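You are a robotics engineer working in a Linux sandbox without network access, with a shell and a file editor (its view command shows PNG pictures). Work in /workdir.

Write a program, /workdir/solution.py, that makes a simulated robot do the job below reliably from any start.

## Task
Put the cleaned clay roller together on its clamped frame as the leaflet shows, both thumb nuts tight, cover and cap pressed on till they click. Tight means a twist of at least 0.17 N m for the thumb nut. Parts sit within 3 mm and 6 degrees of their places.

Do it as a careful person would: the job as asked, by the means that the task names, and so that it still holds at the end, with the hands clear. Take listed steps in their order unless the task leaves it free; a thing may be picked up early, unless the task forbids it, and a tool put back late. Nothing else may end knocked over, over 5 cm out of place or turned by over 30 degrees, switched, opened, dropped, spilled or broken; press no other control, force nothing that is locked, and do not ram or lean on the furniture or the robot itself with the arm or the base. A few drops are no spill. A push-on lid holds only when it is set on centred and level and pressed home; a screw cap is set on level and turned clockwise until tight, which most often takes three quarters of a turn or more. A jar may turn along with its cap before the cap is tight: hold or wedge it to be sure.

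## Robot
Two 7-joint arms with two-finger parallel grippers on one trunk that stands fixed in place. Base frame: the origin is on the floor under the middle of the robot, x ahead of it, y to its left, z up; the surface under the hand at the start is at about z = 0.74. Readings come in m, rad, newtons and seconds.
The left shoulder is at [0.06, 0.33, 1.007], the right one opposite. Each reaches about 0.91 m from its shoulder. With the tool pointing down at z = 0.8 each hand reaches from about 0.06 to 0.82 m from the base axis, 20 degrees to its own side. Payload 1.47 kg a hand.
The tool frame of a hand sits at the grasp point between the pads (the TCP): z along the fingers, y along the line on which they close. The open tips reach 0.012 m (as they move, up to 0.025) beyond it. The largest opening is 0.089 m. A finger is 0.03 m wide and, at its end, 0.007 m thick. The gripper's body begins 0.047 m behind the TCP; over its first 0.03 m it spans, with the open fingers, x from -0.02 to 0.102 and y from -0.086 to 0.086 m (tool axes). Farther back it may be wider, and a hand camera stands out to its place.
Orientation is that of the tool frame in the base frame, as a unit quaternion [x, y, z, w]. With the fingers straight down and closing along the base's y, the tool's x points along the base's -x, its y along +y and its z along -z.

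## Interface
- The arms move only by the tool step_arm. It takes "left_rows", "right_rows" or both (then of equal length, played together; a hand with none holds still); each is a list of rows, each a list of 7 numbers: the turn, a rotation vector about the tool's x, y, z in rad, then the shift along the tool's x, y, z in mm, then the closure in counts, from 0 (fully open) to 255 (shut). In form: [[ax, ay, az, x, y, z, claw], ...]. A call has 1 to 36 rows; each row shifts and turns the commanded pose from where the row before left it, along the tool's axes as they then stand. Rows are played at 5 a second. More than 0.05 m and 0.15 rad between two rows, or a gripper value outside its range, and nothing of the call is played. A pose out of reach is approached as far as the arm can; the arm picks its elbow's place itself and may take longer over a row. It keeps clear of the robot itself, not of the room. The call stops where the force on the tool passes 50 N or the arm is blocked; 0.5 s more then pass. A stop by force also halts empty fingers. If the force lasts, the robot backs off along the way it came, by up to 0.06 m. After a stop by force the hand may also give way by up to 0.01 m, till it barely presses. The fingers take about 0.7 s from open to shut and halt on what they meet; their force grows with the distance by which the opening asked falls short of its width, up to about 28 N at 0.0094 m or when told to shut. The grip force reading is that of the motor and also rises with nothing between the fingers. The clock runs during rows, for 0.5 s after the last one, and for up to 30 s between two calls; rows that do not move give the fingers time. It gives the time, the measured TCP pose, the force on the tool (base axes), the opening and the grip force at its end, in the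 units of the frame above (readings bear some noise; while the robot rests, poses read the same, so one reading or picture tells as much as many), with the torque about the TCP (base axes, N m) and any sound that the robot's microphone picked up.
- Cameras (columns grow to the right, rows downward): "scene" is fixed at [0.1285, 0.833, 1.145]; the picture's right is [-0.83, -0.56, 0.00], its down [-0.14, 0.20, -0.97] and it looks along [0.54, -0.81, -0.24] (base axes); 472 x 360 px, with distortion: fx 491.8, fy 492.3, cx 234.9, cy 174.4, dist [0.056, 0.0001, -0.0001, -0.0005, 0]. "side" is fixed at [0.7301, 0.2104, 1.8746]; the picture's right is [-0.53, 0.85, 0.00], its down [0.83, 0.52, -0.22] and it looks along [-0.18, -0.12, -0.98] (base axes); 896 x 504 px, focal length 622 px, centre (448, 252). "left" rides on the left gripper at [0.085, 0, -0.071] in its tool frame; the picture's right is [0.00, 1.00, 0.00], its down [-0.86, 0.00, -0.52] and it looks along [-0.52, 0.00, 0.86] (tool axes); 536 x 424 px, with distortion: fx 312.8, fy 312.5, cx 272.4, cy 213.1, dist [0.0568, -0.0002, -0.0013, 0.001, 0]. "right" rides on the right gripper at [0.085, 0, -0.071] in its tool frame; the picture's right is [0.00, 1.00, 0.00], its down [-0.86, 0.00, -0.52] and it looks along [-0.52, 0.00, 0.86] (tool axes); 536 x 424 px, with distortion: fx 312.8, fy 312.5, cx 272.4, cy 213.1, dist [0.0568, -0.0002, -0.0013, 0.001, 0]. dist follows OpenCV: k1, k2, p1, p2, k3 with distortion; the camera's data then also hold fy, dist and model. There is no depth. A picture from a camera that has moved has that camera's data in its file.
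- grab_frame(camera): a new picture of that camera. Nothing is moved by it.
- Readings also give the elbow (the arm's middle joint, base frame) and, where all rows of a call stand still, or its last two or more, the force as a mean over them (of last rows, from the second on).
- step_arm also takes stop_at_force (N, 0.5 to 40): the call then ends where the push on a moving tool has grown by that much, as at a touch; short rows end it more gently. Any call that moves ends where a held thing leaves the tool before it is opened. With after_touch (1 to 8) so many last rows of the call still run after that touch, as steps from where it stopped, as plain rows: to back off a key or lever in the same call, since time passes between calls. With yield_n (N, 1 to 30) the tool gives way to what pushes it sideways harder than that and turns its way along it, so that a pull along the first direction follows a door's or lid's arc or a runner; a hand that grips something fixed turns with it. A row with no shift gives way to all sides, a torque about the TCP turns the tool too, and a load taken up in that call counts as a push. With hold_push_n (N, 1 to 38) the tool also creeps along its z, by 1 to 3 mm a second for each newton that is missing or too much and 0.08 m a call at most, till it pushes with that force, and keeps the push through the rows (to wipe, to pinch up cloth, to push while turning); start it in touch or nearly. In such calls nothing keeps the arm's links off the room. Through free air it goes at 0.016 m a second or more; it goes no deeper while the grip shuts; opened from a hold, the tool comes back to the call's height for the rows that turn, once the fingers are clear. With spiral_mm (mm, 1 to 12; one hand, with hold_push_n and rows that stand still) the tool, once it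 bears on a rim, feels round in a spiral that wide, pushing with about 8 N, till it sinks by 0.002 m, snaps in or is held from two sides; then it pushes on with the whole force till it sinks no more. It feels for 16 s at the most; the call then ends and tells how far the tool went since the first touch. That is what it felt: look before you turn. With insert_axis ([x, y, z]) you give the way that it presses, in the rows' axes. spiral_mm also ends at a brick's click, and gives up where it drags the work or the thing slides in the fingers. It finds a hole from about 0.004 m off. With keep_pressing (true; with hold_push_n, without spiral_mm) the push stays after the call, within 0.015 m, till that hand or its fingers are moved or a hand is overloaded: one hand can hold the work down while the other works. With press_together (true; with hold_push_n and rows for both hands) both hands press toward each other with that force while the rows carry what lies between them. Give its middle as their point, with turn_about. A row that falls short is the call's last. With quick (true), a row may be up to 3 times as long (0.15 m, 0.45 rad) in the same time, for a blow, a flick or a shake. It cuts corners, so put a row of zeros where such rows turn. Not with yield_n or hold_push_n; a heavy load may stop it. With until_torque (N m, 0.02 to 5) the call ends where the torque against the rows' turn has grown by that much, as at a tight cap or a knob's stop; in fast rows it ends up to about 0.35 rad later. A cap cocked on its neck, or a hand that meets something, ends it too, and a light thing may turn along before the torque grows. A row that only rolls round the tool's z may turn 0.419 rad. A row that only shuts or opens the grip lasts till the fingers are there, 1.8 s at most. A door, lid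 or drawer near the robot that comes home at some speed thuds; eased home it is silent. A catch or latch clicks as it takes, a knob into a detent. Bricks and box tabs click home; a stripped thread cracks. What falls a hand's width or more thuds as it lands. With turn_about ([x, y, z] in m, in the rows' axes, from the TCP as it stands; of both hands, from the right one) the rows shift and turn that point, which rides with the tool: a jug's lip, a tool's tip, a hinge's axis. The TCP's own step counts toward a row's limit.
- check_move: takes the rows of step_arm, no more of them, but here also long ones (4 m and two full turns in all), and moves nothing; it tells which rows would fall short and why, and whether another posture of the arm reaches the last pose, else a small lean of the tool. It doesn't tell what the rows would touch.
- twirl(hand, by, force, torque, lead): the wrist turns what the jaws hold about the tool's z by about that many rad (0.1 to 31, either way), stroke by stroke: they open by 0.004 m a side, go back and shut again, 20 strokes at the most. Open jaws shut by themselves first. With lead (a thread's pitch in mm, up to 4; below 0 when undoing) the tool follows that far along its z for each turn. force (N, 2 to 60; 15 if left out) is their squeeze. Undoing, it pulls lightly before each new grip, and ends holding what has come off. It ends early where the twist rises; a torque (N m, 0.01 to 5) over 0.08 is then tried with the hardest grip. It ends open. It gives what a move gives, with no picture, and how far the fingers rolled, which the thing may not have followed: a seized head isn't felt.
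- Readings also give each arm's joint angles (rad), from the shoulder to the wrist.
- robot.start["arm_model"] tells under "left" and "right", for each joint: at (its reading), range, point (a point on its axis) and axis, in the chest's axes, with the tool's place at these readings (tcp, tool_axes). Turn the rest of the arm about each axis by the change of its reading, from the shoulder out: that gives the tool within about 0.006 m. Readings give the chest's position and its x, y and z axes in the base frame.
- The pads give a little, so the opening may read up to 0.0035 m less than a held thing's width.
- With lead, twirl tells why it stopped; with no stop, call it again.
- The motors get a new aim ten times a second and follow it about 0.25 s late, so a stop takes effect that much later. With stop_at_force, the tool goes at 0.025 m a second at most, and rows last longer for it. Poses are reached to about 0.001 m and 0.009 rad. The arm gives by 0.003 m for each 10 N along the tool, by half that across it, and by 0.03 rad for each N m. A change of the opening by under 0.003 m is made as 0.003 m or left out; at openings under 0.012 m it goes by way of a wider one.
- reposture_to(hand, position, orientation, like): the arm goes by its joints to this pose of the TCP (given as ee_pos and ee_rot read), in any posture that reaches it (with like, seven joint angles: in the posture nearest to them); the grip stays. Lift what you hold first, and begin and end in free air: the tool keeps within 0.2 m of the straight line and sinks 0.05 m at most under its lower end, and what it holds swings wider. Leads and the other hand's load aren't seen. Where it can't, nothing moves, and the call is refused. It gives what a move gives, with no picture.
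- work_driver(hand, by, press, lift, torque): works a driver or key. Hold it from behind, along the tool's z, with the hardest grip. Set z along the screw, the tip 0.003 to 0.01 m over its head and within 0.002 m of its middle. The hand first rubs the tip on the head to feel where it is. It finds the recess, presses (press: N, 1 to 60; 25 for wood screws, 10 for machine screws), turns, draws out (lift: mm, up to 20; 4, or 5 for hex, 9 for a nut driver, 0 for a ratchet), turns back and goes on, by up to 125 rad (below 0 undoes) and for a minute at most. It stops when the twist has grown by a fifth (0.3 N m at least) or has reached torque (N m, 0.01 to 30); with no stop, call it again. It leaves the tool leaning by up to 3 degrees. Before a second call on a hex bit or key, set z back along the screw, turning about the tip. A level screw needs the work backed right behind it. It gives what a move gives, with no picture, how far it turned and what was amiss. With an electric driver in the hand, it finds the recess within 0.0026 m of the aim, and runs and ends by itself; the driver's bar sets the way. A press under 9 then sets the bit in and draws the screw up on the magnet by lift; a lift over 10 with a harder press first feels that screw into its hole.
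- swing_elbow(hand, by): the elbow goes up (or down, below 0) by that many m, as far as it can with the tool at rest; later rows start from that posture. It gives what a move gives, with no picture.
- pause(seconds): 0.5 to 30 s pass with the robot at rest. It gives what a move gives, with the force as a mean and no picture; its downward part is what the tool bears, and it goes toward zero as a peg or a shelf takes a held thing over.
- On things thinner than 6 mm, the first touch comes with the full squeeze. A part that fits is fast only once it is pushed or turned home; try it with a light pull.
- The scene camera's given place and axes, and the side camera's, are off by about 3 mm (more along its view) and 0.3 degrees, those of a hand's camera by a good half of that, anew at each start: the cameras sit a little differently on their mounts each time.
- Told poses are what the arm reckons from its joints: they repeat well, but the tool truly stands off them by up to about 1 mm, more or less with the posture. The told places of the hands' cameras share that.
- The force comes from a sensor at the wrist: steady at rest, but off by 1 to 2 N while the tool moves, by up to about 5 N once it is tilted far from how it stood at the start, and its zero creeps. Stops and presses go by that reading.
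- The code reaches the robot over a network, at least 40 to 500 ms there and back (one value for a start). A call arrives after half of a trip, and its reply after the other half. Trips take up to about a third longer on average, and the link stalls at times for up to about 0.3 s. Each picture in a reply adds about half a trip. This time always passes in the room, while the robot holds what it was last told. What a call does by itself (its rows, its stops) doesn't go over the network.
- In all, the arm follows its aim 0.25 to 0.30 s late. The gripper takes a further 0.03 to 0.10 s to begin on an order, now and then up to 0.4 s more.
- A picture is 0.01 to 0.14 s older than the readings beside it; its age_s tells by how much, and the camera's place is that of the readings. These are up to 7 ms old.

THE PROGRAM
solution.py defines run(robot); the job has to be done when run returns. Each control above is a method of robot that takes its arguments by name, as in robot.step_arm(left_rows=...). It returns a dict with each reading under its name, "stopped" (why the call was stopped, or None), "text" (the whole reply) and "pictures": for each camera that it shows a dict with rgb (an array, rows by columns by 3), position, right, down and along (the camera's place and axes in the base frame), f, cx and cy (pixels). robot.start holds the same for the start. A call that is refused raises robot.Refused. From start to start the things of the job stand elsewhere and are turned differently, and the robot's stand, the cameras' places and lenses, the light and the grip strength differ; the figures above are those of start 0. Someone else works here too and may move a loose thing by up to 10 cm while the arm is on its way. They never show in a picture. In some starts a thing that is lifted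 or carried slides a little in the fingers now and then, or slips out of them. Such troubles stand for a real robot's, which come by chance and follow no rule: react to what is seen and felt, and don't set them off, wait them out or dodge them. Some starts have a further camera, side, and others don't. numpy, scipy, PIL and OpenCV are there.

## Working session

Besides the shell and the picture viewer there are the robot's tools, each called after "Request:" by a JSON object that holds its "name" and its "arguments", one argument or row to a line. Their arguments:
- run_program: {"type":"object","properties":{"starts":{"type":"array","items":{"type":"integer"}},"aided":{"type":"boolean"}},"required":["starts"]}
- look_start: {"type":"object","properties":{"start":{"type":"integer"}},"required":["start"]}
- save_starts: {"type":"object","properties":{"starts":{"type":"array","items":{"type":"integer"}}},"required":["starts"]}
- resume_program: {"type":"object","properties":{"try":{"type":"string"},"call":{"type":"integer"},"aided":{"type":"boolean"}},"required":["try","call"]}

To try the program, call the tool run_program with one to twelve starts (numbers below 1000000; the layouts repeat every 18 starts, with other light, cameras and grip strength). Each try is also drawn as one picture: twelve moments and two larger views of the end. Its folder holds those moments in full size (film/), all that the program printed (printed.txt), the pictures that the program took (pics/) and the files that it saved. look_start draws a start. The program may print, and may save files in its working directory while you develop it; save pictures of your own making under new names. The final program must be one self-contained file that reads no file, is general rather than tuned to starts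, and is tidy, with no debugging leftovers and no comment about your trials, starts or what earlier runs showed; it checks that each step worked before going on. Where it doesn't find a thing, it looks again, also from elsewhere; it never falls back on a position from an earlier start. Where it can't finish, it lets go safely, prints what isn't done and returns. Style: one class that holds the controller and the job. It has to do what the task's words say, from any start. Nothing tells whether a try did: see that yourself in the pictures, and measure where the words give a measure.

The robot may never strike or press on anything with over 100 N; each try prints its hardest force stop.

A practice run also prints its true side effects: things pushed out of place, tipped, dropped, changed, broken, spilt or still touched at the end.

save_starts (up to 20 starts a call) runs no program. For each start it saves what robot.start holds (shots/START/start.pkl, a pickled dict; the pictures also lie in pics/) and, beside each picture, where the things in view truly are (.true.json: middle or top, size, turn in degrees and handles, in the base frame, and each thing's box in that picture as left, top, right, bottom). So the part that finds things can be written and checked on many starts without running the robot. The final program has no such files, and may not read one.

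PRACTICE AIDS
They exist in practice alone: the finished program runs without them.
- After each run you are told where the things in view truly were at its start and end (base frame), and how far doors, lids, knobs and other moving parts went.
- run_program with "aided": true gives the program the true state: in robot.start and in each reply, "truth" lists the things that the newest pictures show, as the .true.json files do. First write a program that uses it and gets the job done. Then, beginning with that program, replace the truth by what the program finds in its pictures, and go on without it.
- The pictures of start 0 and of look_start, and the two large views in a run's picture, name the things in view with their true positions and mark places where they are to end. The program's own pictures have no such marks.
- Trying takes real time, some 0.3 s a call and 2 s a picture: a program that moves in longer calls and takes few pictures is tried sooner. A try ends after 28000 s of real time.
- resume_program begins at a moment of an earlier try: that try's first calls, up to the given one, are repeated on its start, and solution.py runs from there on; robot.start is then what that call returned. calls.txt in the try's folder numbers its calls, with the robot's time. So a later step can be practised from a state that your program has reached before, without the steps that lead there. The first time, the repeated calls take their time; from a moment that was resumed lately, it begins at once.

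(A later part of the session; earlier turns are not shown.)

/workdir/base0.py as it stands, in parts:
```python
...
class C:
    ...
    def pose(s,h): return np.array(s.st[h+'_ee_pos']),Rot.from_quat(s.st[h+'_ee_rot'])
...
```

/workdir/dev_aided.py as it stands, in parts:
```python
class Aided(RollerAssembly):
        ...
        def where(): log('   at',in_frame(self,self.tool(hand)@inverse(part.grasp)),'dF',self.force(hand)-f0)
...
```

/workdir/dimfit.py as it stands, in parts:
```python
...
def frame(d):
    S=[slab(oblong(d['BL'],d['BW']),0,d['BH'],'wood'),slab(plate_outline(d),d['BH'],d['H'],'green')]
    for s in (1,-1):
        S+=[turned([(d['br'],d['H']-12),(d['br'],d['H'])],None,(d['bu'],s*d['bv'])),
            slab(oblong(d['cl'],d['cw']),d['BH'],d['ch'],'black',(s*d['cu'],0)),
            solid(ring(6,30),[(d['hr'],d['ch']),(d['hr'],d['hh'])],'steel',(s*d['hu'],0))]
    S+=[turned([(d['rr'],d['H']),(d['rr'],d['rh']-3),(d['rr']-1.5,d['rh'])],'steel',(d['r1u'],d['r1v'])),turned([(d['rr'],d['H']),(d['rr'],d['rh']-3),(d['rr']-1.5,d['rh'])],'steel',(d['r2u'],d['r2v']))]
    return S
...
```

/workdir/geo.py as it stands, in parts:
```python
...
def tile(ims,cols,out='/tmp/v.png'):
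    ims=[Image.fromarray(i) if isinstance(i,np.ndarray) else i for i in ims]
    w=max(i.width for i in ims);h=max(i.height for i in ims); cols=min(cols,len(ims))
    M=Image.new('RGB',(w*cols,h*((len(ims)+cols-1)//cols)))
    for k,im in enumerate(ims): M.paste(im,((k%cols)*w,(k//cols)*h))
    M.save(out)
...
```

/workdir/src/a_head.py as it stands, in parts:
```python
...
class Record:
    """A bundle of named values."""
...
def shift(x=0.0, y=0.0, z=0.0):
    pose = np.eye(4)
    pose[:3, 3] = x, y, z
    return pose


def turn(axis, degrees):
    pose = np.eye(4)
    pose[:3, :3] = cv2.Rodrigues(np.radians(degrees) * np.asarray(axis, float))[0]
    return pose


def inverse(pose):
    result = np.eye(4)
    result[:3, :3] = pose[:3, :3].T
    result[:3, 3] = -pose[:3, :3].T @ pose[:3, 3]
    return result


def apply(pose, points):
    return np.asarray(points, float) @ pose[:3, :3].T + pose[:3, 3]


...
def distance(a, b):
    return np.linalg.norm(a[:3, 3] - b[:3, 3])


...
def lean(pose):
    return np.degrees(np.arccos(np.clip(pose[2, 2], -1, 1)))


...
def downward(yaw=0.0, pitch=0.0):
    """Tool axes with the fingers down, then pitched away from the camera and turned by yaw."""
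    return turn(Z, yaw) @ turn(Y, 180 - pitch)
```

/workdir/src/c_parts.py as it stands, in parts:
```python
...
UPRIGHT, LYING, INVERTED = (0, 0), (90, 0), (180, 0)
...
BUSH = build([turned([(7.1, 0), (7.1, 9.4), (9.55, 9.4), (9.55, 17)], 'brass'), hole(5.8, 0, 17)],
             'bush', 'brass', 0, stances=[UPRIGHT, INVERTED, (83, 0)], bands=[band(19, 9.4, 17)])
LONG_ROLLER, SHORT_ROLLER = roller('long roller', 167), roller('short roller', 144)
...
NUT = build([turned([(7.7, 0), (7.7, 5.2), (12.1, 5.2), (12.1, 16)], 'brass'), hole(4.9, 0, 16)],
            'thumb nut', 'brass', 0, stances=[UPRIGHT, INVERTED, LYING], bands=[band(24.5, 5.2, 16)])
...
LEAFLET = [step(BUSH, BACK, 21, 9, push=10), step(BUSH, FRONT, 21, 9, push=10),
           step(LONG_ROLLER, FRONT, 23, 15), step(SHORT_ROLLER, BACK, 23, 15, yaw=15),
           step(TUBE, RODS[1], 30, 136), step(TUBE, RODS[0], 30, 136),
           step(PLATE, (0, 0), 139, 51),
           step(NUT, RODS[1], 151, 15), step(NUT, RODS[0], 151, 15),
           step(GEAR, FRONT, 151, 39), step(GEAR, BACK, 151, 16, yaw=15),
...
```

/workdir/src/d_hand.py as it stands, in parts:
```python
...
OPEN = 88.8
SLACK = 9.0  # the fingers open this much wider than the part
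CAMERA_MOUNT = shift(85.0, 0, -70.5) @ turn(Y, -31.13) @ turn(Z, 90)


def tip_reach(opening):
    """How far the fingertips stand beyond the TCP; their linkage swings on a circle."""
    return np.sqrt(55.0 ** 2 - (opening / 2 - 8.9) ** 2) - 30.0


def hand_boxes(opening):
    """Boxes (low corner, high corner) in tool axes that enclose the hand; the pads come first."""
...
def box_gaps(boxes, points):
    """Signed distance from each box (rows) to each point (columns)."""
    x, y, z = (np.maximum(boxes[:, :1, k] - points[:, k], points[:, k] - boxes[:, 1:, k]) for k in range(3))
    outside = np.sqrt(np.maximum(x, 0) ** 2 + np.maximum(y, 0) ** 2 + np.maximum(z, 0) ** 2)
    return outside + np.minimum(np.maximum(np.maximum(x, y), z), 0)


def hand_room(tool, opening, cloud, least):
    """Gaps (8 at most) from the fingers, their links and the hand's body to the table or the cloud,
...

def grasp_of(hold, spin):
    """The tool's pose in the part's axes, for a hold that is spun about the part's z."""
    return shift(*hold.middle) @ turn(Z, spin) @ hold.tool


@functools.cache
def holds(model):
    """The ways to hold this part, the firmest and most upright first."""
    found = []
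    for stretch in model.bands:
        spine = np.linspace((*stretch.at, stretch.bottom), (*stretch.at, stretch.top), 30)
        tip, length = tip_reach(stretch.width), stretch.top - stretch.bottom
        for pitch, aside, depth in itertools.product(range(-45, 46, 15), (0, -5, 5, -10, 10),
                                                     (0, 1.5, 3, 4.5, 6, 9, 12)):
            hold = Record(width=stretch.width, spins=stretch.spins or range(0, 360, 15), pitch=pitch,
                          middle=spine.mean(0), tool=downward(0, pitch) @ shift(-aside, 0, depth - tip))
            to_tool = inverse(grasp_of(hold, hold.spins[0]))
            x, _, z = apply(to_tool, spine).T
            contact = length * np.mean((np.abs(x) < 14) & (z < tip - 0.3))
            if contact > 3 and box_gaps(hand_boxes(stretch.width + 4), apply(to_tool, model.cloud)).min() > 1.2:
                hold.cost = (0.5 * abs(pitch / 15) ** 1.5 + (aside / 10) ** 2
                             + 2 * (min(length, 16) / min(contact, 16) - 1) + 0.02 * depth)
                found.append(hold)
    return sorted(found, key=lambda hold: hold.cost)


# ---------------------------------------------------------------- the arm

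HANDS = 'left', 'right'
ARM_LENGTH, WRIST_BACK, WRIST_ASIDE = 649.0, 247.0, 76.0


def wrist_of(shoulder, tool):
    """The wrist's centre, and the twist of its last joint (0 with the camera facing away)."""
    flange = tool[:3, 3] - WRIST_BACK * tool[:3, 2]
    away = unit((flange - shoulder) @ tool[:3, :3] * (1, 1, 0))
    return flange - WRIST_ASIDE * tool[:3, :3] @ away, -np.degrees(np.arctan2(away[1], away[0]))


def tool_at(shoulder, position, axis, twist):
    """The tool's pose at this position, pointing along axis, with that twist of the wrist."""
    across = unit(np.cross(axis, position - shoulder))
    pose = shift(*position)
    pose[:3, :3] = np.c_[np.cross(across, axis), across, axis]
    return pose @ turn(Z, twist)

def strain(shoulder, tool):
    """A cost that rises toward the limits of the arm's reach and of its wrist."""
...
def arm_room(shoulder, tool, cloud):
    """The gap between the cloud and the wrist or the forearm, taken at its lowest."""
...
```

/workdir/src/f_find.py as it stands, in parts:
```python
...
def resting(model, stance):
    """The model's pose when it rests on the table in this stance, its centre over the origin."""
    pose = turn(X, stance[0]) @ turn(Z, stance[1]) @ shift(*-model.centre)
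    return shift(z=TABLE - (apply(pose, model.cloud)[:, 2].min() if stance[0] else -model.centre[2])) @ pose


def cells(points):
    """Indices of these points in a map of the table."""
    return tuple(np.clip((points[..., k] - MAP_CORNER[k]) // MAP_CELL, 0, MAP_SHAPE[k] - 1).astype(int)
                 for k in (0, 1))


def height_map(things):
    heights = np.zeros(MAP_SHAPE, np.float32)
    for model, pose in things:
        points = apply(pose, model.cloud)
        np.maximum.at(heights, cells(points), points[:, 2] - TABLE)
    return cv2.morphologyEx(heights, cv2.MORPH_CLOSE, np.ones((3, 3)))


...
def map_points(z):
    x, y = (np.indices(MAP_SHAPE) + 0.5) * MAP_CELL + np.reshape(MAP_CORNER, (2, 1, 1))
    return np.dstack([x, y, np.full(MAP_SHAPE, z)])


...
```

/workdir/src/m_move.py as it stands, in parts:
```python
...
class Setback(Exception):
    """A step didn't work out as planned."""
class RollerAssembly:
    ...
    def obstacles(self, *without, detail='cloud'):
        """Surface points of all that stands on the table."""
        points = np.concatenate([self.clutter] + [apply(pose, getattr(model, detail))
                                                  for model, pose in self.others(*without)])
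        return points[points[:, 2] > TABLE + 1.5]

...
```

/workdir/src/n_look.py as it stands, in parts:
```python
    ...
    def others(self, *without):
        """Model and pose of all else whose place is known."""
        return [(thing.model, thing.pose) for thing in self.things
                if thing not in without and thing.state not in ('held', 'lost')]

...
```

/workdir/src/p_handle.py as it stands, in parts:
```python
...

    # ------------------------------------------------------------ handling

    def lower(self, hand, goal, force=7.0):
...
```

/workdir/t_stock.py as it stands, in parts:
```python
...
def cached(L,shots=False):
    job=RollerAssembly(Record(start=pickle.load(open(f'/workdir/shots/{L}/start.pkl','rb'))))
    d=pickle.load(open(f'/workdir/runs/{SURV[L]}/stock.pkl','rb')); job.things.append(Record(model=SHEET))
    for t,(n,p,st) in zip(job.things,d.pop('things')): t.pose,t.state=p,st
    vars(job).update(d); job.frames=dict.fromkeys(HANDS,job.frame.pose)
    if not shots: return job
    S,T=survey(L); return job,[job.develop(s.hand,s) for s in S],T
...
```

```bash
cd /workdir && python3 - <<'EOF'
import re
s=open('src/d_hand.py').read()
a=s.index('def grasp_of(hold, spin):'); b=s.index('# ---------------------------------------------------------------- the arm')
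s=s[:a]+'''@functools.cache
def holds(model):
    """The ways to hold this part, each with the tool's poses (in the part's axes) at its headings."""
    found = []
    for rank, stretch in enumerate(model.bands):
        spine = np.linspace((*stretch.at, stretch.bottom), (*stretch.at, stretch.top), 30)
        tip, length = tip_reach(stretch.width), stretch.top - stretch.bottom
        spins = np.array(stretch.spins or range(0, 360, 15))
        axes = np.array([shift(*spine.mean(0)) @ turn(Z, spin) for spin in spins])
        for pitch, aside, depth in itertools.product(range(-165, 181, 15), (0, -5, 5, -10, 10),
                                                     (0, 1.5, 3, 4.5, 6, 9, 12)):
            grasps = axes @ downward(0, pitch) @ shift(-aside, 0, depth - tip)
            x, _, z = apply(inverse(grasps[0]), spine).T
            contact = length * np.mean((np.abs(x) < 14) & (z < tip - 0.3))
            if contact > 3 and box_gaps(hand_boxes(stretch.width + 4),
                                        apply(inverse(grasps[0]), model.cloud)).min() > 1.2:
                cost = rank + (aside / 10) ** 2 + 2 * (min(length, 16) / min(contact, 16) - 1) + 0.02 * depth
                found.append(Record(width=stretch.width, spins=spins, grasps=grasps, cost=cost,
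                                    coaxial=pitch == aside == 0))
    return found


def tilt_cost(tools):
    """A cost that rises as the fingers leave the vertical, or close along a slope."""
    slope, tilt = np.abs(tools[:, 2, 1]), np.degrees(np.arccos(np.clip(-tools[:, 2, 2], -1, 1)))
    return np.where((tilt < 63) & (slope < 0.35), 0.25 * (tilt / 15) ** 1.5 + 20 * slope ** 2, np.inf)


def best_leg(model, choices, source, target):
    """The best hand, hold and grasp to take a part from one station to another."""
    bounds = [hold.cost + sum(tilt_cost(station.pose @ hold.grasps).min() for station in (source, target))
              for hold in choices]
    best, tried = Record(cost=np.inf), 0
    for index in np.argsort(bounds):
        hold = choices[index]
        if bounds[index] >= best.cost or tried > 14:
            break
        if hold.cost + source.costs(hold).min() >= best.cost:
            continue
        costs = hold.cost + source.costs(hold)[:, :, None] + target.costs(hold)[:, None]
        costs[:, np.subtract.outer(hold.spins, hold.spins) % (model.symmetry or 15) != 0] = np.inf
        side, first, second = np.unravel_index(np.argmin(costs), costs.shape)
        tried += costs.min() < np.inf
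        if costs.min() < best.cost:
            best = Record(cost=costs.min(), hand=HANDS[side], width=hold.width, grasp=hold.grasps[first],
                          target=target.pose @ hold.grasps[second] @ inverse(hold.grasps[first]), final=target.final)
    return best


'''+s[b:]
open('src/d_hand.py','w').write(s)

open('src/o_plan.py','w').write('''
    # ------------------------------------------------------------ planning

    def station(self, part, pose, lift, coming=(), final=False):
        """A place to take or put the part, with the costs (hands by headings) of each hold there."""
        cloud = np.concatenate([self.obstacles(part), *(apply(self.frame.pose @ step.seat, step.model.cloud)
                                                        for step in coming)])
        cloud = cloud[np.linalg.norm(cloud[:, :2] - pose[:2, 3], axis=1) < 330]
        shoulders = [self.shoulders[hand] for hand in HANDS]

        @functools.cache
        def costs(hold):
            tools = pose @ hold.grasps
            table = np.tile(tilt_cost(tools), (2, 1))
            for tool, column in zip(tools, table.T):
                if column.min() < np.inf:
                    column += [max(strain(shoulder, shift(z=z) @ tool) for z in (0, lift)) for shoulder in shoulders]
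                if column.min() < np.inf:
                    gaps = hand_room(tool, hold.width + SLACK, cloud, 1.2)
                    column += np.inf if gaps is None else np.sum(4 / gaps - 0.5)
                if column.min() < np.inf:
                    column[[arm_room(shoulder, tool, cloud) < 15 for shoulder in shoulders]] = np.inf
            return table

        return Record(pose=pose, costs=costs, final=final)

    def free_spots(self, part):
        """A few roomy spots on the bare table, near the middle of both arms' reach."""
        free = np.uint8(self.bare & (height_map(self.others(part)) < 1))
        room = MAP_CELL * cv2.distanceTransform(free, cv2.DIST_L2, 3) - part.model.radius
        points = map_points(0).reshape(-1, 3)[room.ravel() > 15]
        merits = np.minimum(room[room > 15], 70) - 0.15 * np.linalg.norm(points - (430, 0, 0), axis=1)
        spots = []
        while len(points) and len(spots) < 3:
            spots.append(points[np.argmax(merits)])
            apart = np.linalg.norm(points - spots[-1], axis=1) > 130
            points, merits = points[apart], merits[apart]
        return spots

    def stopovers(self, part):
        """Stations on the table where the part would stand no further from upright than it does."""
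        model = part.model
        stances = [stance for stance in model.stances if stance[0] < min(lean(part.pose) + 40, 150)]
        return [self.station(part, shift(*spot) @ turn(Z, yaw) @ resting(model, stance), HOVER)
                for spot in self.free_spots(part) for stance in stances
                for yaw in range(0, 360 if stance[0] else model.symmetry or 1, 45)]

    def plan(self, part, step, early=False):
        """The next leg of the part's way: to its seat or, if that is awkward, to a stopover."""
        model = part.model
        seating = [hold for hold in holds(model) if hold.coaxial or model is not NUT]
        source = self.station(part, part.pose, HOVER)
        seat = self.station(part, self.frame.pose @ step.seat, step.entry + 20, final=True)
        best = Record(cost=np.inf) if early else best_leg(model, seating, source, seat)
        if best.cost > EASY:
            least = best.cost - EASY / 2
            for stopover in self.stopovers(part):
                leg = best_leg(model, holds(model), source, stopover)
                if leg.cost < least:
                    onward = best_leg(model, seating, stopover, seat).cost
                    cost = leg.cost + min(onward, 100 + lean(stopover.pose))
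                    if cost < least:
                        best, least = leg, cost
        if best.cost == np.inf:
            raise Setback(f'the {model.name} is out of reach')
        return best
''')
s=open('src/d_hand.py').read()
s=s.replace("SLACK = 9.0  # the fingers open this much wider than the part\n","SLACK = 9.0  # the fingers open this much wider than the part\nHOVER = 55.0  # the hand stops this far above a grasp to look\nEASY = 6.0  # the cost of a grasp that needs no second thought\n")
open('src/d_hand.py','w').write(s)
s=open('src/p_handle.py').read()
open('src/p_handle.py','w').write(s[s.index('\n    # ------------------------------------------------------------ handling'):])
EOF
cat > plantest.py <<'EOF'
from t_stock import *
for L in map(int,sys.argv[1:]):
    job=cached(L); out=[]; t0=time.time()
    for st in LEAFLET:
        seat=job.frame.pose@st.seat; c=[t for t in job.things if t.model is st.model and t.state=='loose']
        if not c:
            t=[t for t in job.things if t.model is st.model and t.state=='lost'][0]; out.append('-'); t.pose=seat; t.state='fitted'; continue
        part=min(c,key=lambda t:distance(t.pose,seat)); txt=st.model.name.split()[-1][:4]+':'
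        if L==7 and st is LEAFLET[1]: part.pose=shift(*part.pose[:2,3],0)@resting(BUSH,INVERTED)
        for k in range(4):
            t1=time.time()
            try: p=job.plan(part,st)
            except Setback: txt+='NONE'; break
            tl=[round(180-lean(q@p.grasp)) for q in (part.pose,p.target)]
            txt+=f'{p.hand[0]}{p.cost:.1f}'+(f't{tl[0]}/{tl[1]}' if max(tl)>3 else '')+(f'[{time.time()-t1:.0f}s]' if time.time()-t1>4 else '')
            part.pose=p.target
            if p.final: break
            txt+=f'>({p.target[0,3]:.0f},{p.target[1,3]:.0f})'
        out.append(txt); part.pose=seat; part.state='fitted'
    print(L,*out,round(time.time()-t0),flush=True)
EOF
export OMP_NUM_THREADS=1; (python3 plantest.py 0 1 2 3 4 5 6 7 8 > /tmp/a.txt 2>&1 &  python3 plantest.py 9 10 11 12 13 14 15 16 17 > /tmp/b.txt 2>&1; wait); cat /tmp/a.txt /tmp/b.txt
```

```text
0 bush:l6.0t30/30 bush:l5.4t15/15 roll:l0.3 roll:l2.2 tube:l0.4 tube:l0.3 plat:r5.8t15/15 nut:l0.6 nut:l0.6 gear:l0.6 gear:r0.9 cove:r0.3 cran:r1.1 cap:r1.1 17
1 bush:l4.0 bush:l5.3t15/15[5s] roll:l0.3 roll:l2.8 tube:l0.3 tube:l0.3 plat:l3.2t14/0 nut:l0.5 nut:r0.7>(410,-2)l0.5 gear:l0.6 gear:r1.6 cove:l1.6 cran:l1.1 cap:l1.1 13
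2 bush:l3.1 bush:r5.1t30/30[5s] roll:l0.7t15/15 roll:l4.7t15/15 tube:l0.8t15/15 - plat:r5.6t30/30 nut:l0.5 nut:l0.6 gear:r1.9t15/15 gear:r2.1t15/15 cove:l0.4 cran:r1.8 cap:r2.6t15/15 14
3 bush:r4.4t15/15 bush:r5.0t30/30 roll:l0.7t15/15 roll:l4.7t15/15[4s] tube:l0.9t15/15 tube:l0.8t15/15 plat:r3.0t5/0 nut:l4.7t30/30[6s]>(458,16)r2.2 nut:l1.8 gear:r0.6 gear:r1.2 cove:r0.4 cran:r1.1 cap:r1.4 20
4 bush:l2.2 bush:l5.1t15/15[6s] roll:l0.3 roll:l2.2 tube:l0.4 tube:l0.3 - nut:l0.5 nut:l0.5 gear:r0.6 gear:r0.9 cove:l0.3 cran:r1.1 cap:l1.0 11
5 bush:l2.2 bush:l4.9t15/15[6s] roll:l0.3 roll:r2.1t15/15 tube:l0.3 tube:l0.3 plat:r0.6t8/0 nut:l0.5 nut:l0.6 gear:l0.6 gear:r0.9 cove:r3.8t30/30 cran:r1.1 cap:r1.2 12
6 bush:l3.2 bush:l4.8t15/15[4s] - - - - plat:r2.0 nut:l0.3 nut:r0.6 gear:l0.6 gear:l0.9 cove:r0.3 cran:r1.1 cap:l1.1 9
7 bush:r2.2 bush:NONE roll:l0.3 roll:r1.6t15/15 tube:l0.3 tube:l0.3 plat:r1.4 nut:r0.7 nut:r0.6 gear:r0.6 gear:r0.9 cove:r0.4 cran:r1.1 cap:l1.4 8
8 bush:r2.6 bush:l5.3t15/15[6s] roll:l0.3 roll:l2.8 tube:l0.3 tube:l0.3 plat:r1.0t11/15 nut:l3.9>(420,-10)l0.5 nut:l2.5 gear:l0.6 gear:l0.9 cove:l0.3 cran:r1.1 cap:l1.9[4s] 18
9 bush:l4.8 bush:l4.9t15/15[6s] roll:l0.3 roll:l1.6t15/15 tube:l0.3 tube:l0.3 plat:r1.7 nut:r1.4 nut:l0.7 gear:l0.6 gear:r0.9 cove:l0.6 cran:r1.1 cap:l1.1 18
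10 bush:r2.2 bush:l5.2t15/15 roll:l0.4 roll:l3.8 tube:l0.8t15/15 tube:l0.4 plat:r2.5t22/15 nut:l1.9t15/15>(488,74)l0.8 nut:l0.5 gear:r1.2 gear:r2.1t15/15 cove:r1.2 cran:r1.1 cap:NONE 16
11 bush:l3.6t15/15 bush:l3.4[13s]>(486,-52)r5.0t30/30[4s] roll:l0.3 roll:l2.2 tube:l0.6 tube:l0.3 plat:l4.2t31/30 nut:l0.5 nut:l0.6 gear:l1.8t15/15 gear:l0.9 cove:l0.6 cran:l2.5 cap:l1.5 26
12 bush:l2.2 bush:l4.8t15/15[5s] roll:l0.3 roll:r1.9t15/15 tube:l0.3 tube:l0.3 plat:r1.6 nut:r0.4 nut:r0.6 gear:r1.0 gear:l0.9 cove:l0.4 cran:r1.2 cap:l0.8 12
13 bush:l2.2 bush:r5.1t30/30[4s] roll:l0.3 roll:l2.1t15/15 tube:l0.3 tube:l0.3 plat:r2.0t15/15 nut:l2.0t15/15[5s]>(440,-124)l0.5 nut:l0.5 gear:l0.6 gear:l0.9 cove:l0.8 cran:r1.2 cap:l0.9 15
14 bush:l3.2t15/15 bush:r5.2t30/30[5s] roll:l0.7t15/15 roll:l3.3 tube:l0.8t15/15 tube:l0.8t15/15 plat:r5.2t30/30 nut:l1.3 nut:l0.6 gear:l0.6 gear:l1.6 cove:r1.3t15/15 cran:r1.8 cap:l1.1 14
15 bush:l6.5[8s] bush:l4.9t15/15[5s] roll:l0.7t15/15 roll:l4.7t15/15 tube:l0.8t15/15 tube:l0.4 plat:r4.6 nut:r2.2t15/15>(428,76)r0.5 nut:l0.6 gear:r0.6 gear:r0.9 cove:r0.3 cran:r1.1 cap:r1.2 22
16 bush:r2.2 bush:l5.3t30/30[5s] roll:r0.7t15/15 roll:r2.1t15/15 tube:r2.7t15/15 tube:l0.8t15/15 plat:r2.4t7/0 nut:r1.7t15/15>(432,-34)r0.5 nut:r0.6 gear:r0.6 gear:r0.9 cove:r0.5 cran:r1.1 cap:r1.1 15
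17 bush:l3.2t15/15 bush:r5.1t30/30[5s] roll:l0.3 roll:l2.5 tube:l0.8t15/15 tube:l0.3 plat:r5.5t30/30 nut:l2.6 nut:l0.6 gear:r2.0t15/15 gear:l2.1t15/15 cove:NONE cran:r1.8 cap:l1.1 14
```

```bash
cd /workdir && sed -i "s/bands=\[band(19, 9.4, 17)\])/bands=[band(19, 9.4, 17), band(14.2, 0, 9.4)])/" src/c_parts.py && cat > t_flip.py <<'EOF'
from t_stock import *
job=cached(9)
for name in sys.argv[1:]:
  m=globals()[name]; st=[s for s in LEAFLET if s.model is m][0]
  job=cached(9)
  for s in LEAFLET[:LEAFLET.index(st)]:
      t=[t for t in job.things if t.model is s.model and t.state=='loose'][0]; t.pose=job.frame.pose@s.seat; t.state='fitted'
  part=[t for t in job.things if t.model is m and t.state=='loose'][0]
  t0=time.time(); n=len(holds(m)); print(name,n,'holds',round(time.time()-t0,1))
  for stance in m.stances:
    if not stance[0]: continue
    for yaw in (10,130,250):
        part.pose=shift(*job.free_spots(part)[1])@turn(Z,yaw)@resting(m,stance); txt=''; t0=time.time()
        for k in range(5):
            try: p=job.plan(part,st)
            except Setback: txt+='NONE'; break
            tl=[round(np.degrees(np.arctan2(-(q@p.grasp)[2,0],-(q@p.grasp)[2,2]))) for q in (part.pose,p.target)]
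            txt+=f' {p.hand[0]}{p.cost:.1f} w{p.width} t{tl[0]}/{tl[1]} >{lean(p.target):.0f}'
            part.pose=p.target
            if p.final: break
        print('  ',stance,yaw,txt,round(time.time()-t0),'s',flush=True)
EOF
export OMP_NUM_THREADS=1; (python3 t_flip.py BUSH NUT CAP GEAR > /tmp/a.txt 2>&1 &  python3 t_flip.py LONG_ROLLER TUBE COVER CRANK > /tmp/b.txt 2>&1; wait); cat /tmp/a.txt /tmp/b.txt
```

```text
BUSH 855 holds 0.3
   (180, 0) 10 NONE 1 s
   (180, 0) 130 NONE 1 s
   (180, 0) 250 NONE 2 s
   (83, 0) 10  l7.6 w19 t23/-60 >0 l2.2 w19 t0/0 >0 15 s
   (83, 0) 130  l7.6 w19 t23/-60 >0 l2.2 w19 t0/0 >0 15 s
   (83, 0) 250  r7.6 w19 t23/-60 >0 l2.2 w19 t0/0 >0 15 s
NUT 826 holds 0.2
   (180, 0) 10 NONE 3 s
   (180, 0) 130 NONE 2 s
   (180, 0) 250 NONE 3 s
   (90, 0) 10  l9.8 w24.5 t30/-60 >0 l0.5 w24.5 t0/0 >0 3 s
   (90, 0) 130  l10.2 w24.5 t30/-60 >0 l0.5 w24.5 t0/0 >0 3 s
   (90, 0) 250  r9.8 w24.5 t30/-60 >0 l0.5 w24.5 t0/0 >0 3 s
CAP 826 holds 0.2
   (180, 0) 10 NONE 6 s
   (180, 0) 130 NONE 6 s
   (180, 0) 250 NONE 6 s
   (90, 0) 10  r6.0 w18 t-60/30 >0 10 s
   (90, 0) 130  l6.9 w18 t-60/30 >0 10 s
   (90, 0) 250  r6.0 w18 t-60/30 >0 10 s
GEAR 757 holds 0.4
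   (180, 0) 10  l3.7 w28.4 t15/-46 >119 l1.1 w28.4 t-1/-1 >119 l1.1 w28.4 t-1/-1 >119 l1.1 w28.4 t-1/-1 >119 l1.1 w28.4 t-1/-1 >119 36 s
   (180, 0) 130  l3.7 w28.4 t15/-46 >119 l1.1 w28.4 t-1/-1 >119 l1.1 w28.4 t-1/-1 >119 l1.1 w28.4 t-1/-1 >119 l1.1 w28.4 t-1/-1 >119 37 s
   (180, 0) 250  l3.7 w28.4 t15/-46 >119 l1.1 w28.4 t-1/-1 >119 l1.1 w28.4 t-1/-1 >119 l1.1 w28.4 t-1/-1 >119 l1.1 w28.4 t-1/-1 >119 38 s
   (119, 0) 10  l1.1 w28.4 t-1/-1 >119 l1.1 w28.4 t-1/-1 >119 l1.1 w28.4 t-1/-1 >119 l1.1 w28.4 t-1/-1 >119 l1.1 w28.4 t-1/-1 >119 25 s
   (119, 0) 130  l1.1 w28.4 t-1/-1 >119 l1.1 w28.4 t-1/-1 >119 l1.1 w28.4 t-1/-1 >119 l1.1 w28.4 t-1/-1 >119 l1.1 w28.4 t-1/-1 >119 24 s
   (119, 0) 250  r1.1 w28.4 t-1/-1 >119 l1.1 w28.4 t-1/-1 >119 l1.1 w28.4 t-1/-1 >119 l1.1 w28.4 t-1/-1 >119 l1.1 w28.4 t-1/-1 >119 23 s
LONG_ROLLER 1205 holds 0.7
   (90, 0) 10  l4.0 w22 t30/-60 >0 0 s
   (90, 0) 130  l4.5 w22 t30/-60 >0 0 s
   (90, 0) 250  l4.0 w22 t-30/60 >0 0 s
TUBE 681 holds 0.3
   (90, 0) 10  l6.0 w15.6 t30/-60 >0 5 s
   (90, 0) 130  l0.3 w15.6 t0/0 >90 l5.6 w15.6 t30/-60 >0 6 s
   (90, 0) 250  l5.6 w15.6 t30/-60 >0 0 s
COVER 1542 holds 1.1
   (180, 0) 10  r5.8 w37 t30/-60 >90 l3.5 w37 t-60/30 >0 26 s
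   (180, 0) 130  r5.8 w37 t30/-60 >90 r3.7 w37 t-60/30 >0 30 s
   (180, 0) 250  r5.8 w37 t30/-60 >90 l3.5 w37 t-60/30 >0 31 s
   (90, 90) 10  r4.5 w62 t30/-60 >0 0 s
   (90, 90) 130  r4.5 w62 t30/-60 >0 0 s
   (90, 90) 250  l5.5 w62 t-60/30 >0 0 s
   (90, 270) 10  r5.2 w62 t-60/30 >0 0 s
   (90, 270) 130  r5.7 w62 t-60/30 >0 0 s
   (90, 270) 250  l5.2 w62 t-60/30 >0 0 s
   (90, 0) 10  r3.7 w37 t-60/30 >0 0 s
   (90, 0) 130  r4.2 w37 t-60/30 >0 0 s
   (90, 0) 250  l4.0 w37 t-60/30 >0 0 s
   (90, 180) 10  r3.5 w37 t-45/45 >0 0 s
   (90, 180) 130  r3.7 w37 t30/-60 >0 0 s
   (90, 180) 250  l3.5 w37 t-60/30 >0 0 s
CRANK 1470 holds 0.7
   (90, 0) 10  r6.7 w17.8 t-60/30 >0 68 s
   (90, 0) 130  r7.7 w17.8 t-60/30 >0 65 s
   (90, 0) 250  l5.5 w17.8 t30/-60 >0 l1.1 w17.8 t0/0 >0 76 s
   (90, 180) 10  r5.4 w17.8 t-30/60 >0 0 s
   (90, 180) 130  r5.4 w17.8 t30/-60 >0 0 s
   (90, 180) 250  l5.4 w17.8 t30/-60 >0 0 s
```

```bash
cd /workdir && cat > t_flip2.py <<'EOF'
from dev import *
import sys
m=globals()[sys.argv[1]]; A=eval(sys.argv[2]); B=eval(sys.argv[3])
none=np.zeros((0,3)); res=[]
for rank,st in enumerate(m.bands):
    spine=np.linspace((*st.at,st.bottom),(*st.at,st.top),30); tip,length=tip_reach(st.width),st.top-st.bottom
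    for pitch,aside,depth,spin in itertools.product(range(-175,181,5),range(-14,15,2),np.arange(0,14,1.),(90,270)):
        g=shift(*spine.mean(0))@turn(Z,spin)@downward(0,pitch)@shift(-aside,0,depth-tip)
        T=np.array([resting(m,s)@g for s in (A,B)]) if 0 else None
        if 'RA' not in globals(): RA,RB=resting(m,A),resting(m,B)
        T=np.array([RA@g,RB@g])
        if tilt_cost(T).max()==np.inf: continue
        x,_,z=apply(inverse(g),spine).T; contact=length*np.mean((abs(x)<14)&(z<tip-.3))
        if contact<3: continue
        gaps=[hand_room(t,st.width+SLACK,none,1.2) for t in T]
        if any(q is None for q in gaps): continue
        if box_gaps(hand_boxes(st.width+4),apply(inverse(g),m.cloud)).min()<1.2: continue
        res.append((contact,rank,pitch,aside,depth,[round(np.degrees(np.arctan2(-t[2,0],-t[2,2]))) for t in T],np.round(gaps,1).tolist()))
res.sort(key=lambda r:-r[0]); print(sys.argv[1:],len(res))
for r in res[:4]: print('  ',r)
EOF
export OMP_NUM_THREADS=1; python3 t_flip2.py BUSH 180,0 83,0; python3 t_flip2.py BUSH 180,0 105,0;  python3 t_flip2.py BUSH 83,0 0,0; python3 t_flip2.py BUSH 83,0 20,0; python3 t_flip2.py NUT 180,0 90,0;python3 t_flip2.py NUT 180,0 110,0; python3 t_flip2.py CAP 180,0 90,0;  python3 t_flip2.py CAP 180,0 110,0; python3 t_flip2.py GEAR 119,0 0,0; python3 t_flip2.py GEAR 119,0 30,0
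```

```text
['BUSH', '180,0', '83,0'] 0
['BUSH', '180,0', '105,0'] 48
   (np.float64(6.266666666666667), 1, -165, -12, np.float64(2.0), [15, -60], [[3.2, 8.0, 8.0], [7.9, 8.0, 8.0]])
   (np.float64(6.266666666666667), 1, -165, -10, np.float64(2.0), [15, -60], [[3.7, 8.0, 8.0], [6.2, 8.0, 8.0]])
   (np.float64(6.266666666666667), 1, -165, -8, np.float64(2.0), [15, -60], [[4.2, 8.0, 8.0], [4.4, 8.0, 7.7]])
   (np.float64(6.266666666666667), 1, -165, -6, np.float64(2.0), [15, -60], [[4.7, 8.0, 8.0], [2.7, 8.0, 7.0]])
['BUSH', '83,0', '0,0'] 14
   (np.float64(5.573333333333332), 0, 25, -8, np.float64(2.0), [-58, 25], [[2.2, 8.0, 8.0], [1.5, 8.0, 8.0]])
   (np.float64(5.066666666666666), 0, -60, -4, np.float64(1.0), [23, -60], [[1.4, 8.0, 8.0], [2.4, 8.0, 6.8]])
   (np.float64(4.56), 0, 25, -10, np.float64(1.0), [-58, 25], [[4.4, 8.0, 8.0], [1.5, 8.0, 8.0]])
   (np.float64(4.56), 0, 25, -8, np.float64(1.0), [-58, 25], [[2.7, 8.0, 8.0], [2.4, 8.0, 8.0]])
['BUSH', '83,0', '20,0'] 366
   (np.float64(7.6), 0, -80, -10, np.float64(1.0), [3, -60], [[7.8, 8.0, 8.0], [8.0, 8.0, 8.0]])
   (np.float64(7.6), 0, -80, -10, np.float64(2.0), [3, -60], [[6.8, 8.0, 8.0], [8.0, 8.0, 8.0]])
   (np.float64(7.6), 0, -80, -10, np.float64(3.0), [3, -60], [[5.8, 8.0, 8.0], [8.0, 8.0, 8.0]])
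   (np.float64(7.6), 0, -80, -10, np.float64(4.0), [3, -60], [[4.8, 8.0, 8.0], [7.7, 8.0, 8.0]])
['NUT', '180,0', '90,0'] 0
['NUT', '180,0', '110,0'] 30
   (np.float64(7.92), 0, 125, -12, np.float64(2.0), [-55, 15], [[1.2, 8.0, 8.0], [4.4, 8.0, 8.0]])
   (np.float64(7.92), 0, 130, -12, np.float64(2.0), [-50, 20], [[1.3, 8.0, 8.0], [2.2, 8.0, 8.0]])
   (np.float64(6.84), 0, 120, -12, np.float64(1.0), [-60, 10], [[1.7, 8.0, 6.5], [7.8, 8.0, 8.0]])
   (np.float64(6.48), 0, 125, -12, np.float64(1.0), [-55, 15], [[1.8, 8.0, 8.0], [5.4, 8.0, 8.0]])
['CAP', '180,0', '90,0'] 0
['CAP', '180,0', '110,0'] 52
   (np.float64(10.4), 0, 120, -10, np.float64(3.0), [-60, 10], [[2.2, 8.0, 6.7], [3.0, 8.0, 8.0]])
   (np.float64(10.4), 0, 120, -10, np.float64(4.0), [-60, 10], [[1.7, 8.0, 6.5], [2.0, 8.0, 8.0]])
   (np.float64(9.200000000000001), 0, 120, -10, np.float64(2.0), [-60, 10], [[2.7, 8.0, 6.9], [4.0, 8.0, 8.0]])
   (np.float64(8.799999999999999), 0, -170, -10, np.float64(3.0), [10, -60], [[1.5, 8.0, 8.0], [3.7, 8.0, 7.3]])
['GEAR', '119,0', '0,0'] 0
['GEAR', '119,0', '30,0'] 1
   (np.float64(6.3), 1, -90, -8, np.float64(1.0), [29, -60], [[2.0, 8.0, 8.0], [2.5, 8.0, 6.7]])
```

```bash
cd /workdir && python3 - <<'EOF'
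s=open('src/o_plan.py').read()
a=s.index('    def stopovers(self, part):')
s=s[:a]+'''    def stopovers(self, part):
        """Poses on the table, no further from upright than the part is now: as set down, and once at rest."""
        model, tilt = part.model, lean(part.pose)
        for spot, stance in itertools.product(self.free_spots(part), sorted(model.stances)):
            if stance[0] < tilt + 40:
                for yaw in range(0, 360 if stance[0] or tilt > 45 else model.symmetry or 1, 45):
                    yield [shift(*spot) @ turn(Z, yaw) @ resting(model, way)
                           for way in (tipped(model, stance) if stance[0] < tilt - 45 else stance, stance)]

    def plan(self, part, step, direct=True):
        """The next leg of the part's way: to its seat or, if that is awkward, to a stopover."""
        model = part.model
        seating = [hold for hold in holds(model) if hold.coaxial or model is not NUT]
        source = self.station(part, part.pose, HOVER)
        seat = self.station(part, self.frame.pose @ step.seat, step.entry + 20, final=True)
        best = best_leg(model, seating if direct else [], source, seat)
        least = best.cost - EASY / 2
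        for down, rest in self.stopovers(part) if best.cost > EASY else ():
            leg = best_leg(model, holds(model), source, self.station(part, down, HOVER))
            if leg.cost < least:
                onward = best_leg(model, seating, self.station(part, rest, HOVER), seat)
                if leg.cost + min(onward.cost, 100 + lean(rest)) < least:
                    best, least, leg.rest = leg, leg.cost + min(onward.cost, 100 + lean(rest)), rest
                if max(leg.cost, onward.cost) < EASY:
                    break
        if best.cost == np.inf:
            raise Setback(f'the {model.name} is out of reach')
        return best

    def gets_walled_in(self, part, step):
        """Whether the part will be hard to reach once the steps before its own are done."""
        now, later = (best_leg(part.model, holds(part.model), station, station).cost
                      for station in (self.station(part, part.pose, HOVER, coming)
                                      for coming in ((), LEAFLET[:LEAFLET.index(step)])))
        return later > now + 2 * EASY
'''
open('src/o_plan.py','w').write(s)
s=open('src/f_find.py').read()
s=s.replace('''def cells(points):''','''@functools.cache
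def tipped(model, stance):
    """The stance with as much more tilt as still lets the part fall back into it."""
    heights = [apply(resting(model, (stance[0] + extra, stance[1])), model.skin.mean(0))[2] for extra in range(70)]
    return stance[0] + 0.6 * np.argmax(heights), stance[1]


def cells(points):''')
open('src/f_find.py','w').write(s)
s=open('t_flip.py').read().replace("part.pose=p.target\n","part.pose=p.target if p.final else p.rest\n")
open('t_flip.py','w').write(s)
s=open('plantest.py').read().replace("part.pose=p.target\n","part.pose=p.target if p.final else p.rest\n").replace("    for st in LEAFLET:\n","""    for st in LEAFLET:
        for t in job.things:
            if t.model is st.model and t.state=='loose' and job.gets_walled_in(t,st):
                p=job.plan(t,st,False); t.pose=p.rest; out.append(f'EARLY {t.model.name} {p.cost:.1f}')
    out.append(f'[{time.time()-t0:.0f}s]')
    for st in LEAFLET:
""")
open('plantest.py','w').write(s)
EOF
export OMP_NUM_THREADS=1; (python3 t_flip.py BUSH NUT CAP GEAR > /tmp/a.txt 2>&1 &  (python3 plantest.py 7 10 17 11 15 0; python3 t_flip.py TUBE COVER) > /tmp/b.txt 2>&1; wait); cat /tmp/a.txt /tmp/b.txt
```

```text
BUSH 855 holds 0.4
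   (180, 0) 10  l5.8 w14.2 t15/-57 >108 l2.7 w19 t8/-55 >20 l2.2 w19 t0/0 >0 20 s
   (180, 0) 130  l5.8 w14.2 t15/-57 >108 l2.7 w19 t8/-55 >20 l2.2 w19 t0/0 >0 20 s
   (180, 0) 250  l5.8 w14.2 t15/-57 >108 l2.7 w19 t8/-55 >20 l2.2 w19 t0/0 >0 19 s
   (83, 0) 10  l2.7 w19 t8/-55 >20 l2.2 w19 t0/0 >0 5 s
   (83, 0) 130  l2.7 w19 t8/-55 >20 l2.2 w19 t0/0 >0 5 s
   (83, 0) 250  r2.9 w19 t8/-55 >20 l2.2 w19 t0/0 >0 5 s
NUT 826 holds 0.2
   (180, 0) 10  r9.6 w24.5 t-45/28 >107 l2.0 w24.5 t15/-34 >41 l0.5 w24.5 t0/0 >0 22 s
   (180, 0) 130  r9.6 w24.5 t-45/28 >107 l2.0 w24.5 t15/-34 >41 l0.5 w24.5 t0/0 >0 22 s
   (180, 0) 250  r9.6 w24.5 t-45/28 >107 l2.0 w24.5 t15/-34 >41 l0.5 w24.5 t0/0 >0 21 s
   (90, 0) 10  r2.0 w24.5 t-15/34 >41 l0.5 w24.5 t0/0 >0 1 s
   (90, 0) 130  l2.0 w24.5 t15/-34 >41 l0.5 w24.5 t0/0 >0 1 s
   (90, 0) 250  r2.0 w24.5 t-15/34 >41 l0.5 w24.5 t0/0 >0 1 s
CAP 826 holds 0.2
   (180, 0) 10  r5.5 w18 t-60/11 >109 r6.0 w18 t-60/30 >0 70 s
   (180, 0) 130  r5.5 w18 t-60/11 >109 r6.0 w18 t-60/30 >0 70 s
   (180, 0) 250  r5.5 w18 t-60/11 >109 r6.0 w18 t-60/30 >0 72 s
   (90, 0) 10  r6.0 w18 t-60/30 >0 16 s
   (90, 0) 130  l6.9 w18 t-60/30 >0 16 s
   (90, 0) 250  r6.0 w18 t-60/30 >0 17 s
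GEAR 757 holds 0.4
   (180, 0) 10  l3.1 w28.4 t15/-36 >129 r5.8 w28.4 t-59/22 >38 l0.6 w18 t0/0 >0 17 s
   (180, 0) 130  l3.1 w28.4 t15/-36 >129 r5.8 w28.4 t-59/22 >38 l0.6 w18 t0/0 >0 16 s
   (180, 0) 250  l3.1 w28.4 t15/-36 >129 r5.8 w28.4 t-59/22 >38 l0.6 w18 t0/0 >0 17 s
   (119, 0) 10  l6.3 w28.4 t29/-52 >38 l0.6 w18 t0/0 >0 9 s
   (119, 0) 130  l6.3 w28.4 t-59/22 >38 l0.6 w18 t0/0 >0 10 s
   (119, 0) 250  r5.8 w28.4 t-59/22 >38 l0.6 w18 t0/0 >0 1 s
7 [16s] bush:r2.2 bush:l5.8t15/57[13s]>(333,-124)l2.7t8/55[6s]>(342,-122)l4.8t15/15[5s] roll:l0.3 roll:r1.6t15/15 tube:l0.3 tube:l0.3 plat:r1.4 nut:r0.7 nut:r0.6 gear:r0.6 gear:r0.9 cove:r0.4 cran:r1.1 cap:l1.4 47
10 EARLY cap 7.2 [16s] bush:r2.2 bush:l5.2t15/15 roll:l0.4 roll:l3.8 tube:l0.8t15/15 tube:l0.4 plat:r2.5t22/15 nut:l1.9t15/15>(452,14)l0.8 nut:l0.5 gear:r1.2 gear:r2.1t15/15 cove:r1.2 cran:r1.1 cap:r1.7 34
17 EARLY cover 5.1 [12s] bush:l3.2t15/15 bush:r5.1t30/30[6s] roll:l0.3 roll:l2.5 tube:l0.8t15/15 tube:l0.3 plat:r5.5t30/30 nut:l2.6 nut:l0.6 gear:r2.0t15/15 gear:l2.1t15/15 cove:l0.4 cran:r1.8 cap:l1.1 28
11 [16s] bush:l3.6t15/15 bush:l3.4[6s]>(486,-52)r5.0t30/30[5s] roll:l0.3 roll:l2.2 tube:l0.6 tube:l0.3 plat:l4.2t31/30 nut:l0.5 nut:l0.6 gear:l1.8t15/15 gear:l0.9 cove:l0.6 cran:l2.5 cap:l1.5 36
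15 [17s] bush:l6.5[5s] bush:l4.9t15/15[5s] roll:l0.7t15/15 roll:l4.7t15/15 tube:l0.8t15/15 tube:l0.4 plat:r4.6 nut:r2.2t15/15>(428,76)r0.5 nut:l0.6 gear:r0.6 gear:r0.9 cove:r0.3 cran:r1.1 cap:r1.2 35
0 [17s] bush:l6.0t30/30 bush:l5.4t15/15 roll:l0.3 roll:l2.2 tube:l0.4 tube:l0.3 plat:r5.8t15/15 nut:l0.6 nut:l0.6 gear:l0.6 gear:r0.9 cove:r0.3 cran:r1.1 cap:r1.1 29
TUBE 681 holds 0.4
   (90, 0) 10  l6.0 w15.6 t30/-60 >0 1 s
   (90, 0) 130  r1.4 w15.6 t0/0 >90 r5.8 w15.6 t-30/60 >0 1 s
   (90, 0) 250  l5.6 w15.6 t30/-60 >0 0 s
COVER 1542 holds 1.2
   (180, 0) 10  r5.4 w37 t30/-52 >98 r4.1 w37 t-60/30 >0 4 s
   (180, 0) 130  r5.4 w37 t30/-52 >98 r4.1 w37 t-60/30 >0 3 s
   (180, 0) 250  l5.4 w37 t30/-52 >98 r4.1 w37 t-60/30 >0 3 s
   (90, 90) 10  r4.5 w62 t30/-60 >0 0 s
   (90, 90) 130  r4.5 w62 t30/-60 >0 0 s
   (90, 90) 250  l5.5 w62 t-60/30 >0 0 s
   (90, 270) 10  r5.2 w62 t-60/30 >0 0 s
   (90, 270) 130  r5.7 w62 t-60/30 >0 0 s
   (90, 270) 250  l5.2 w62 t-60/30 >0 0 s
   (90, 0) 10  r3.7 w37 t-60/30 >0 0 s
   (90, 0) 130  r4.2 w37 t-60/30 >0 0 s
   (90, 0) 250  l4.0 w37 t-60/30 >0 0 s
   (90, 180) 10  r3.5 w37 t-45/45 >0 0 s
   (90, 180) 130  r3.7 w37 t30/-60 >0 0 s
   (90, 180) 250  l3.5 w37 t-60/30 >0 0 s
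```

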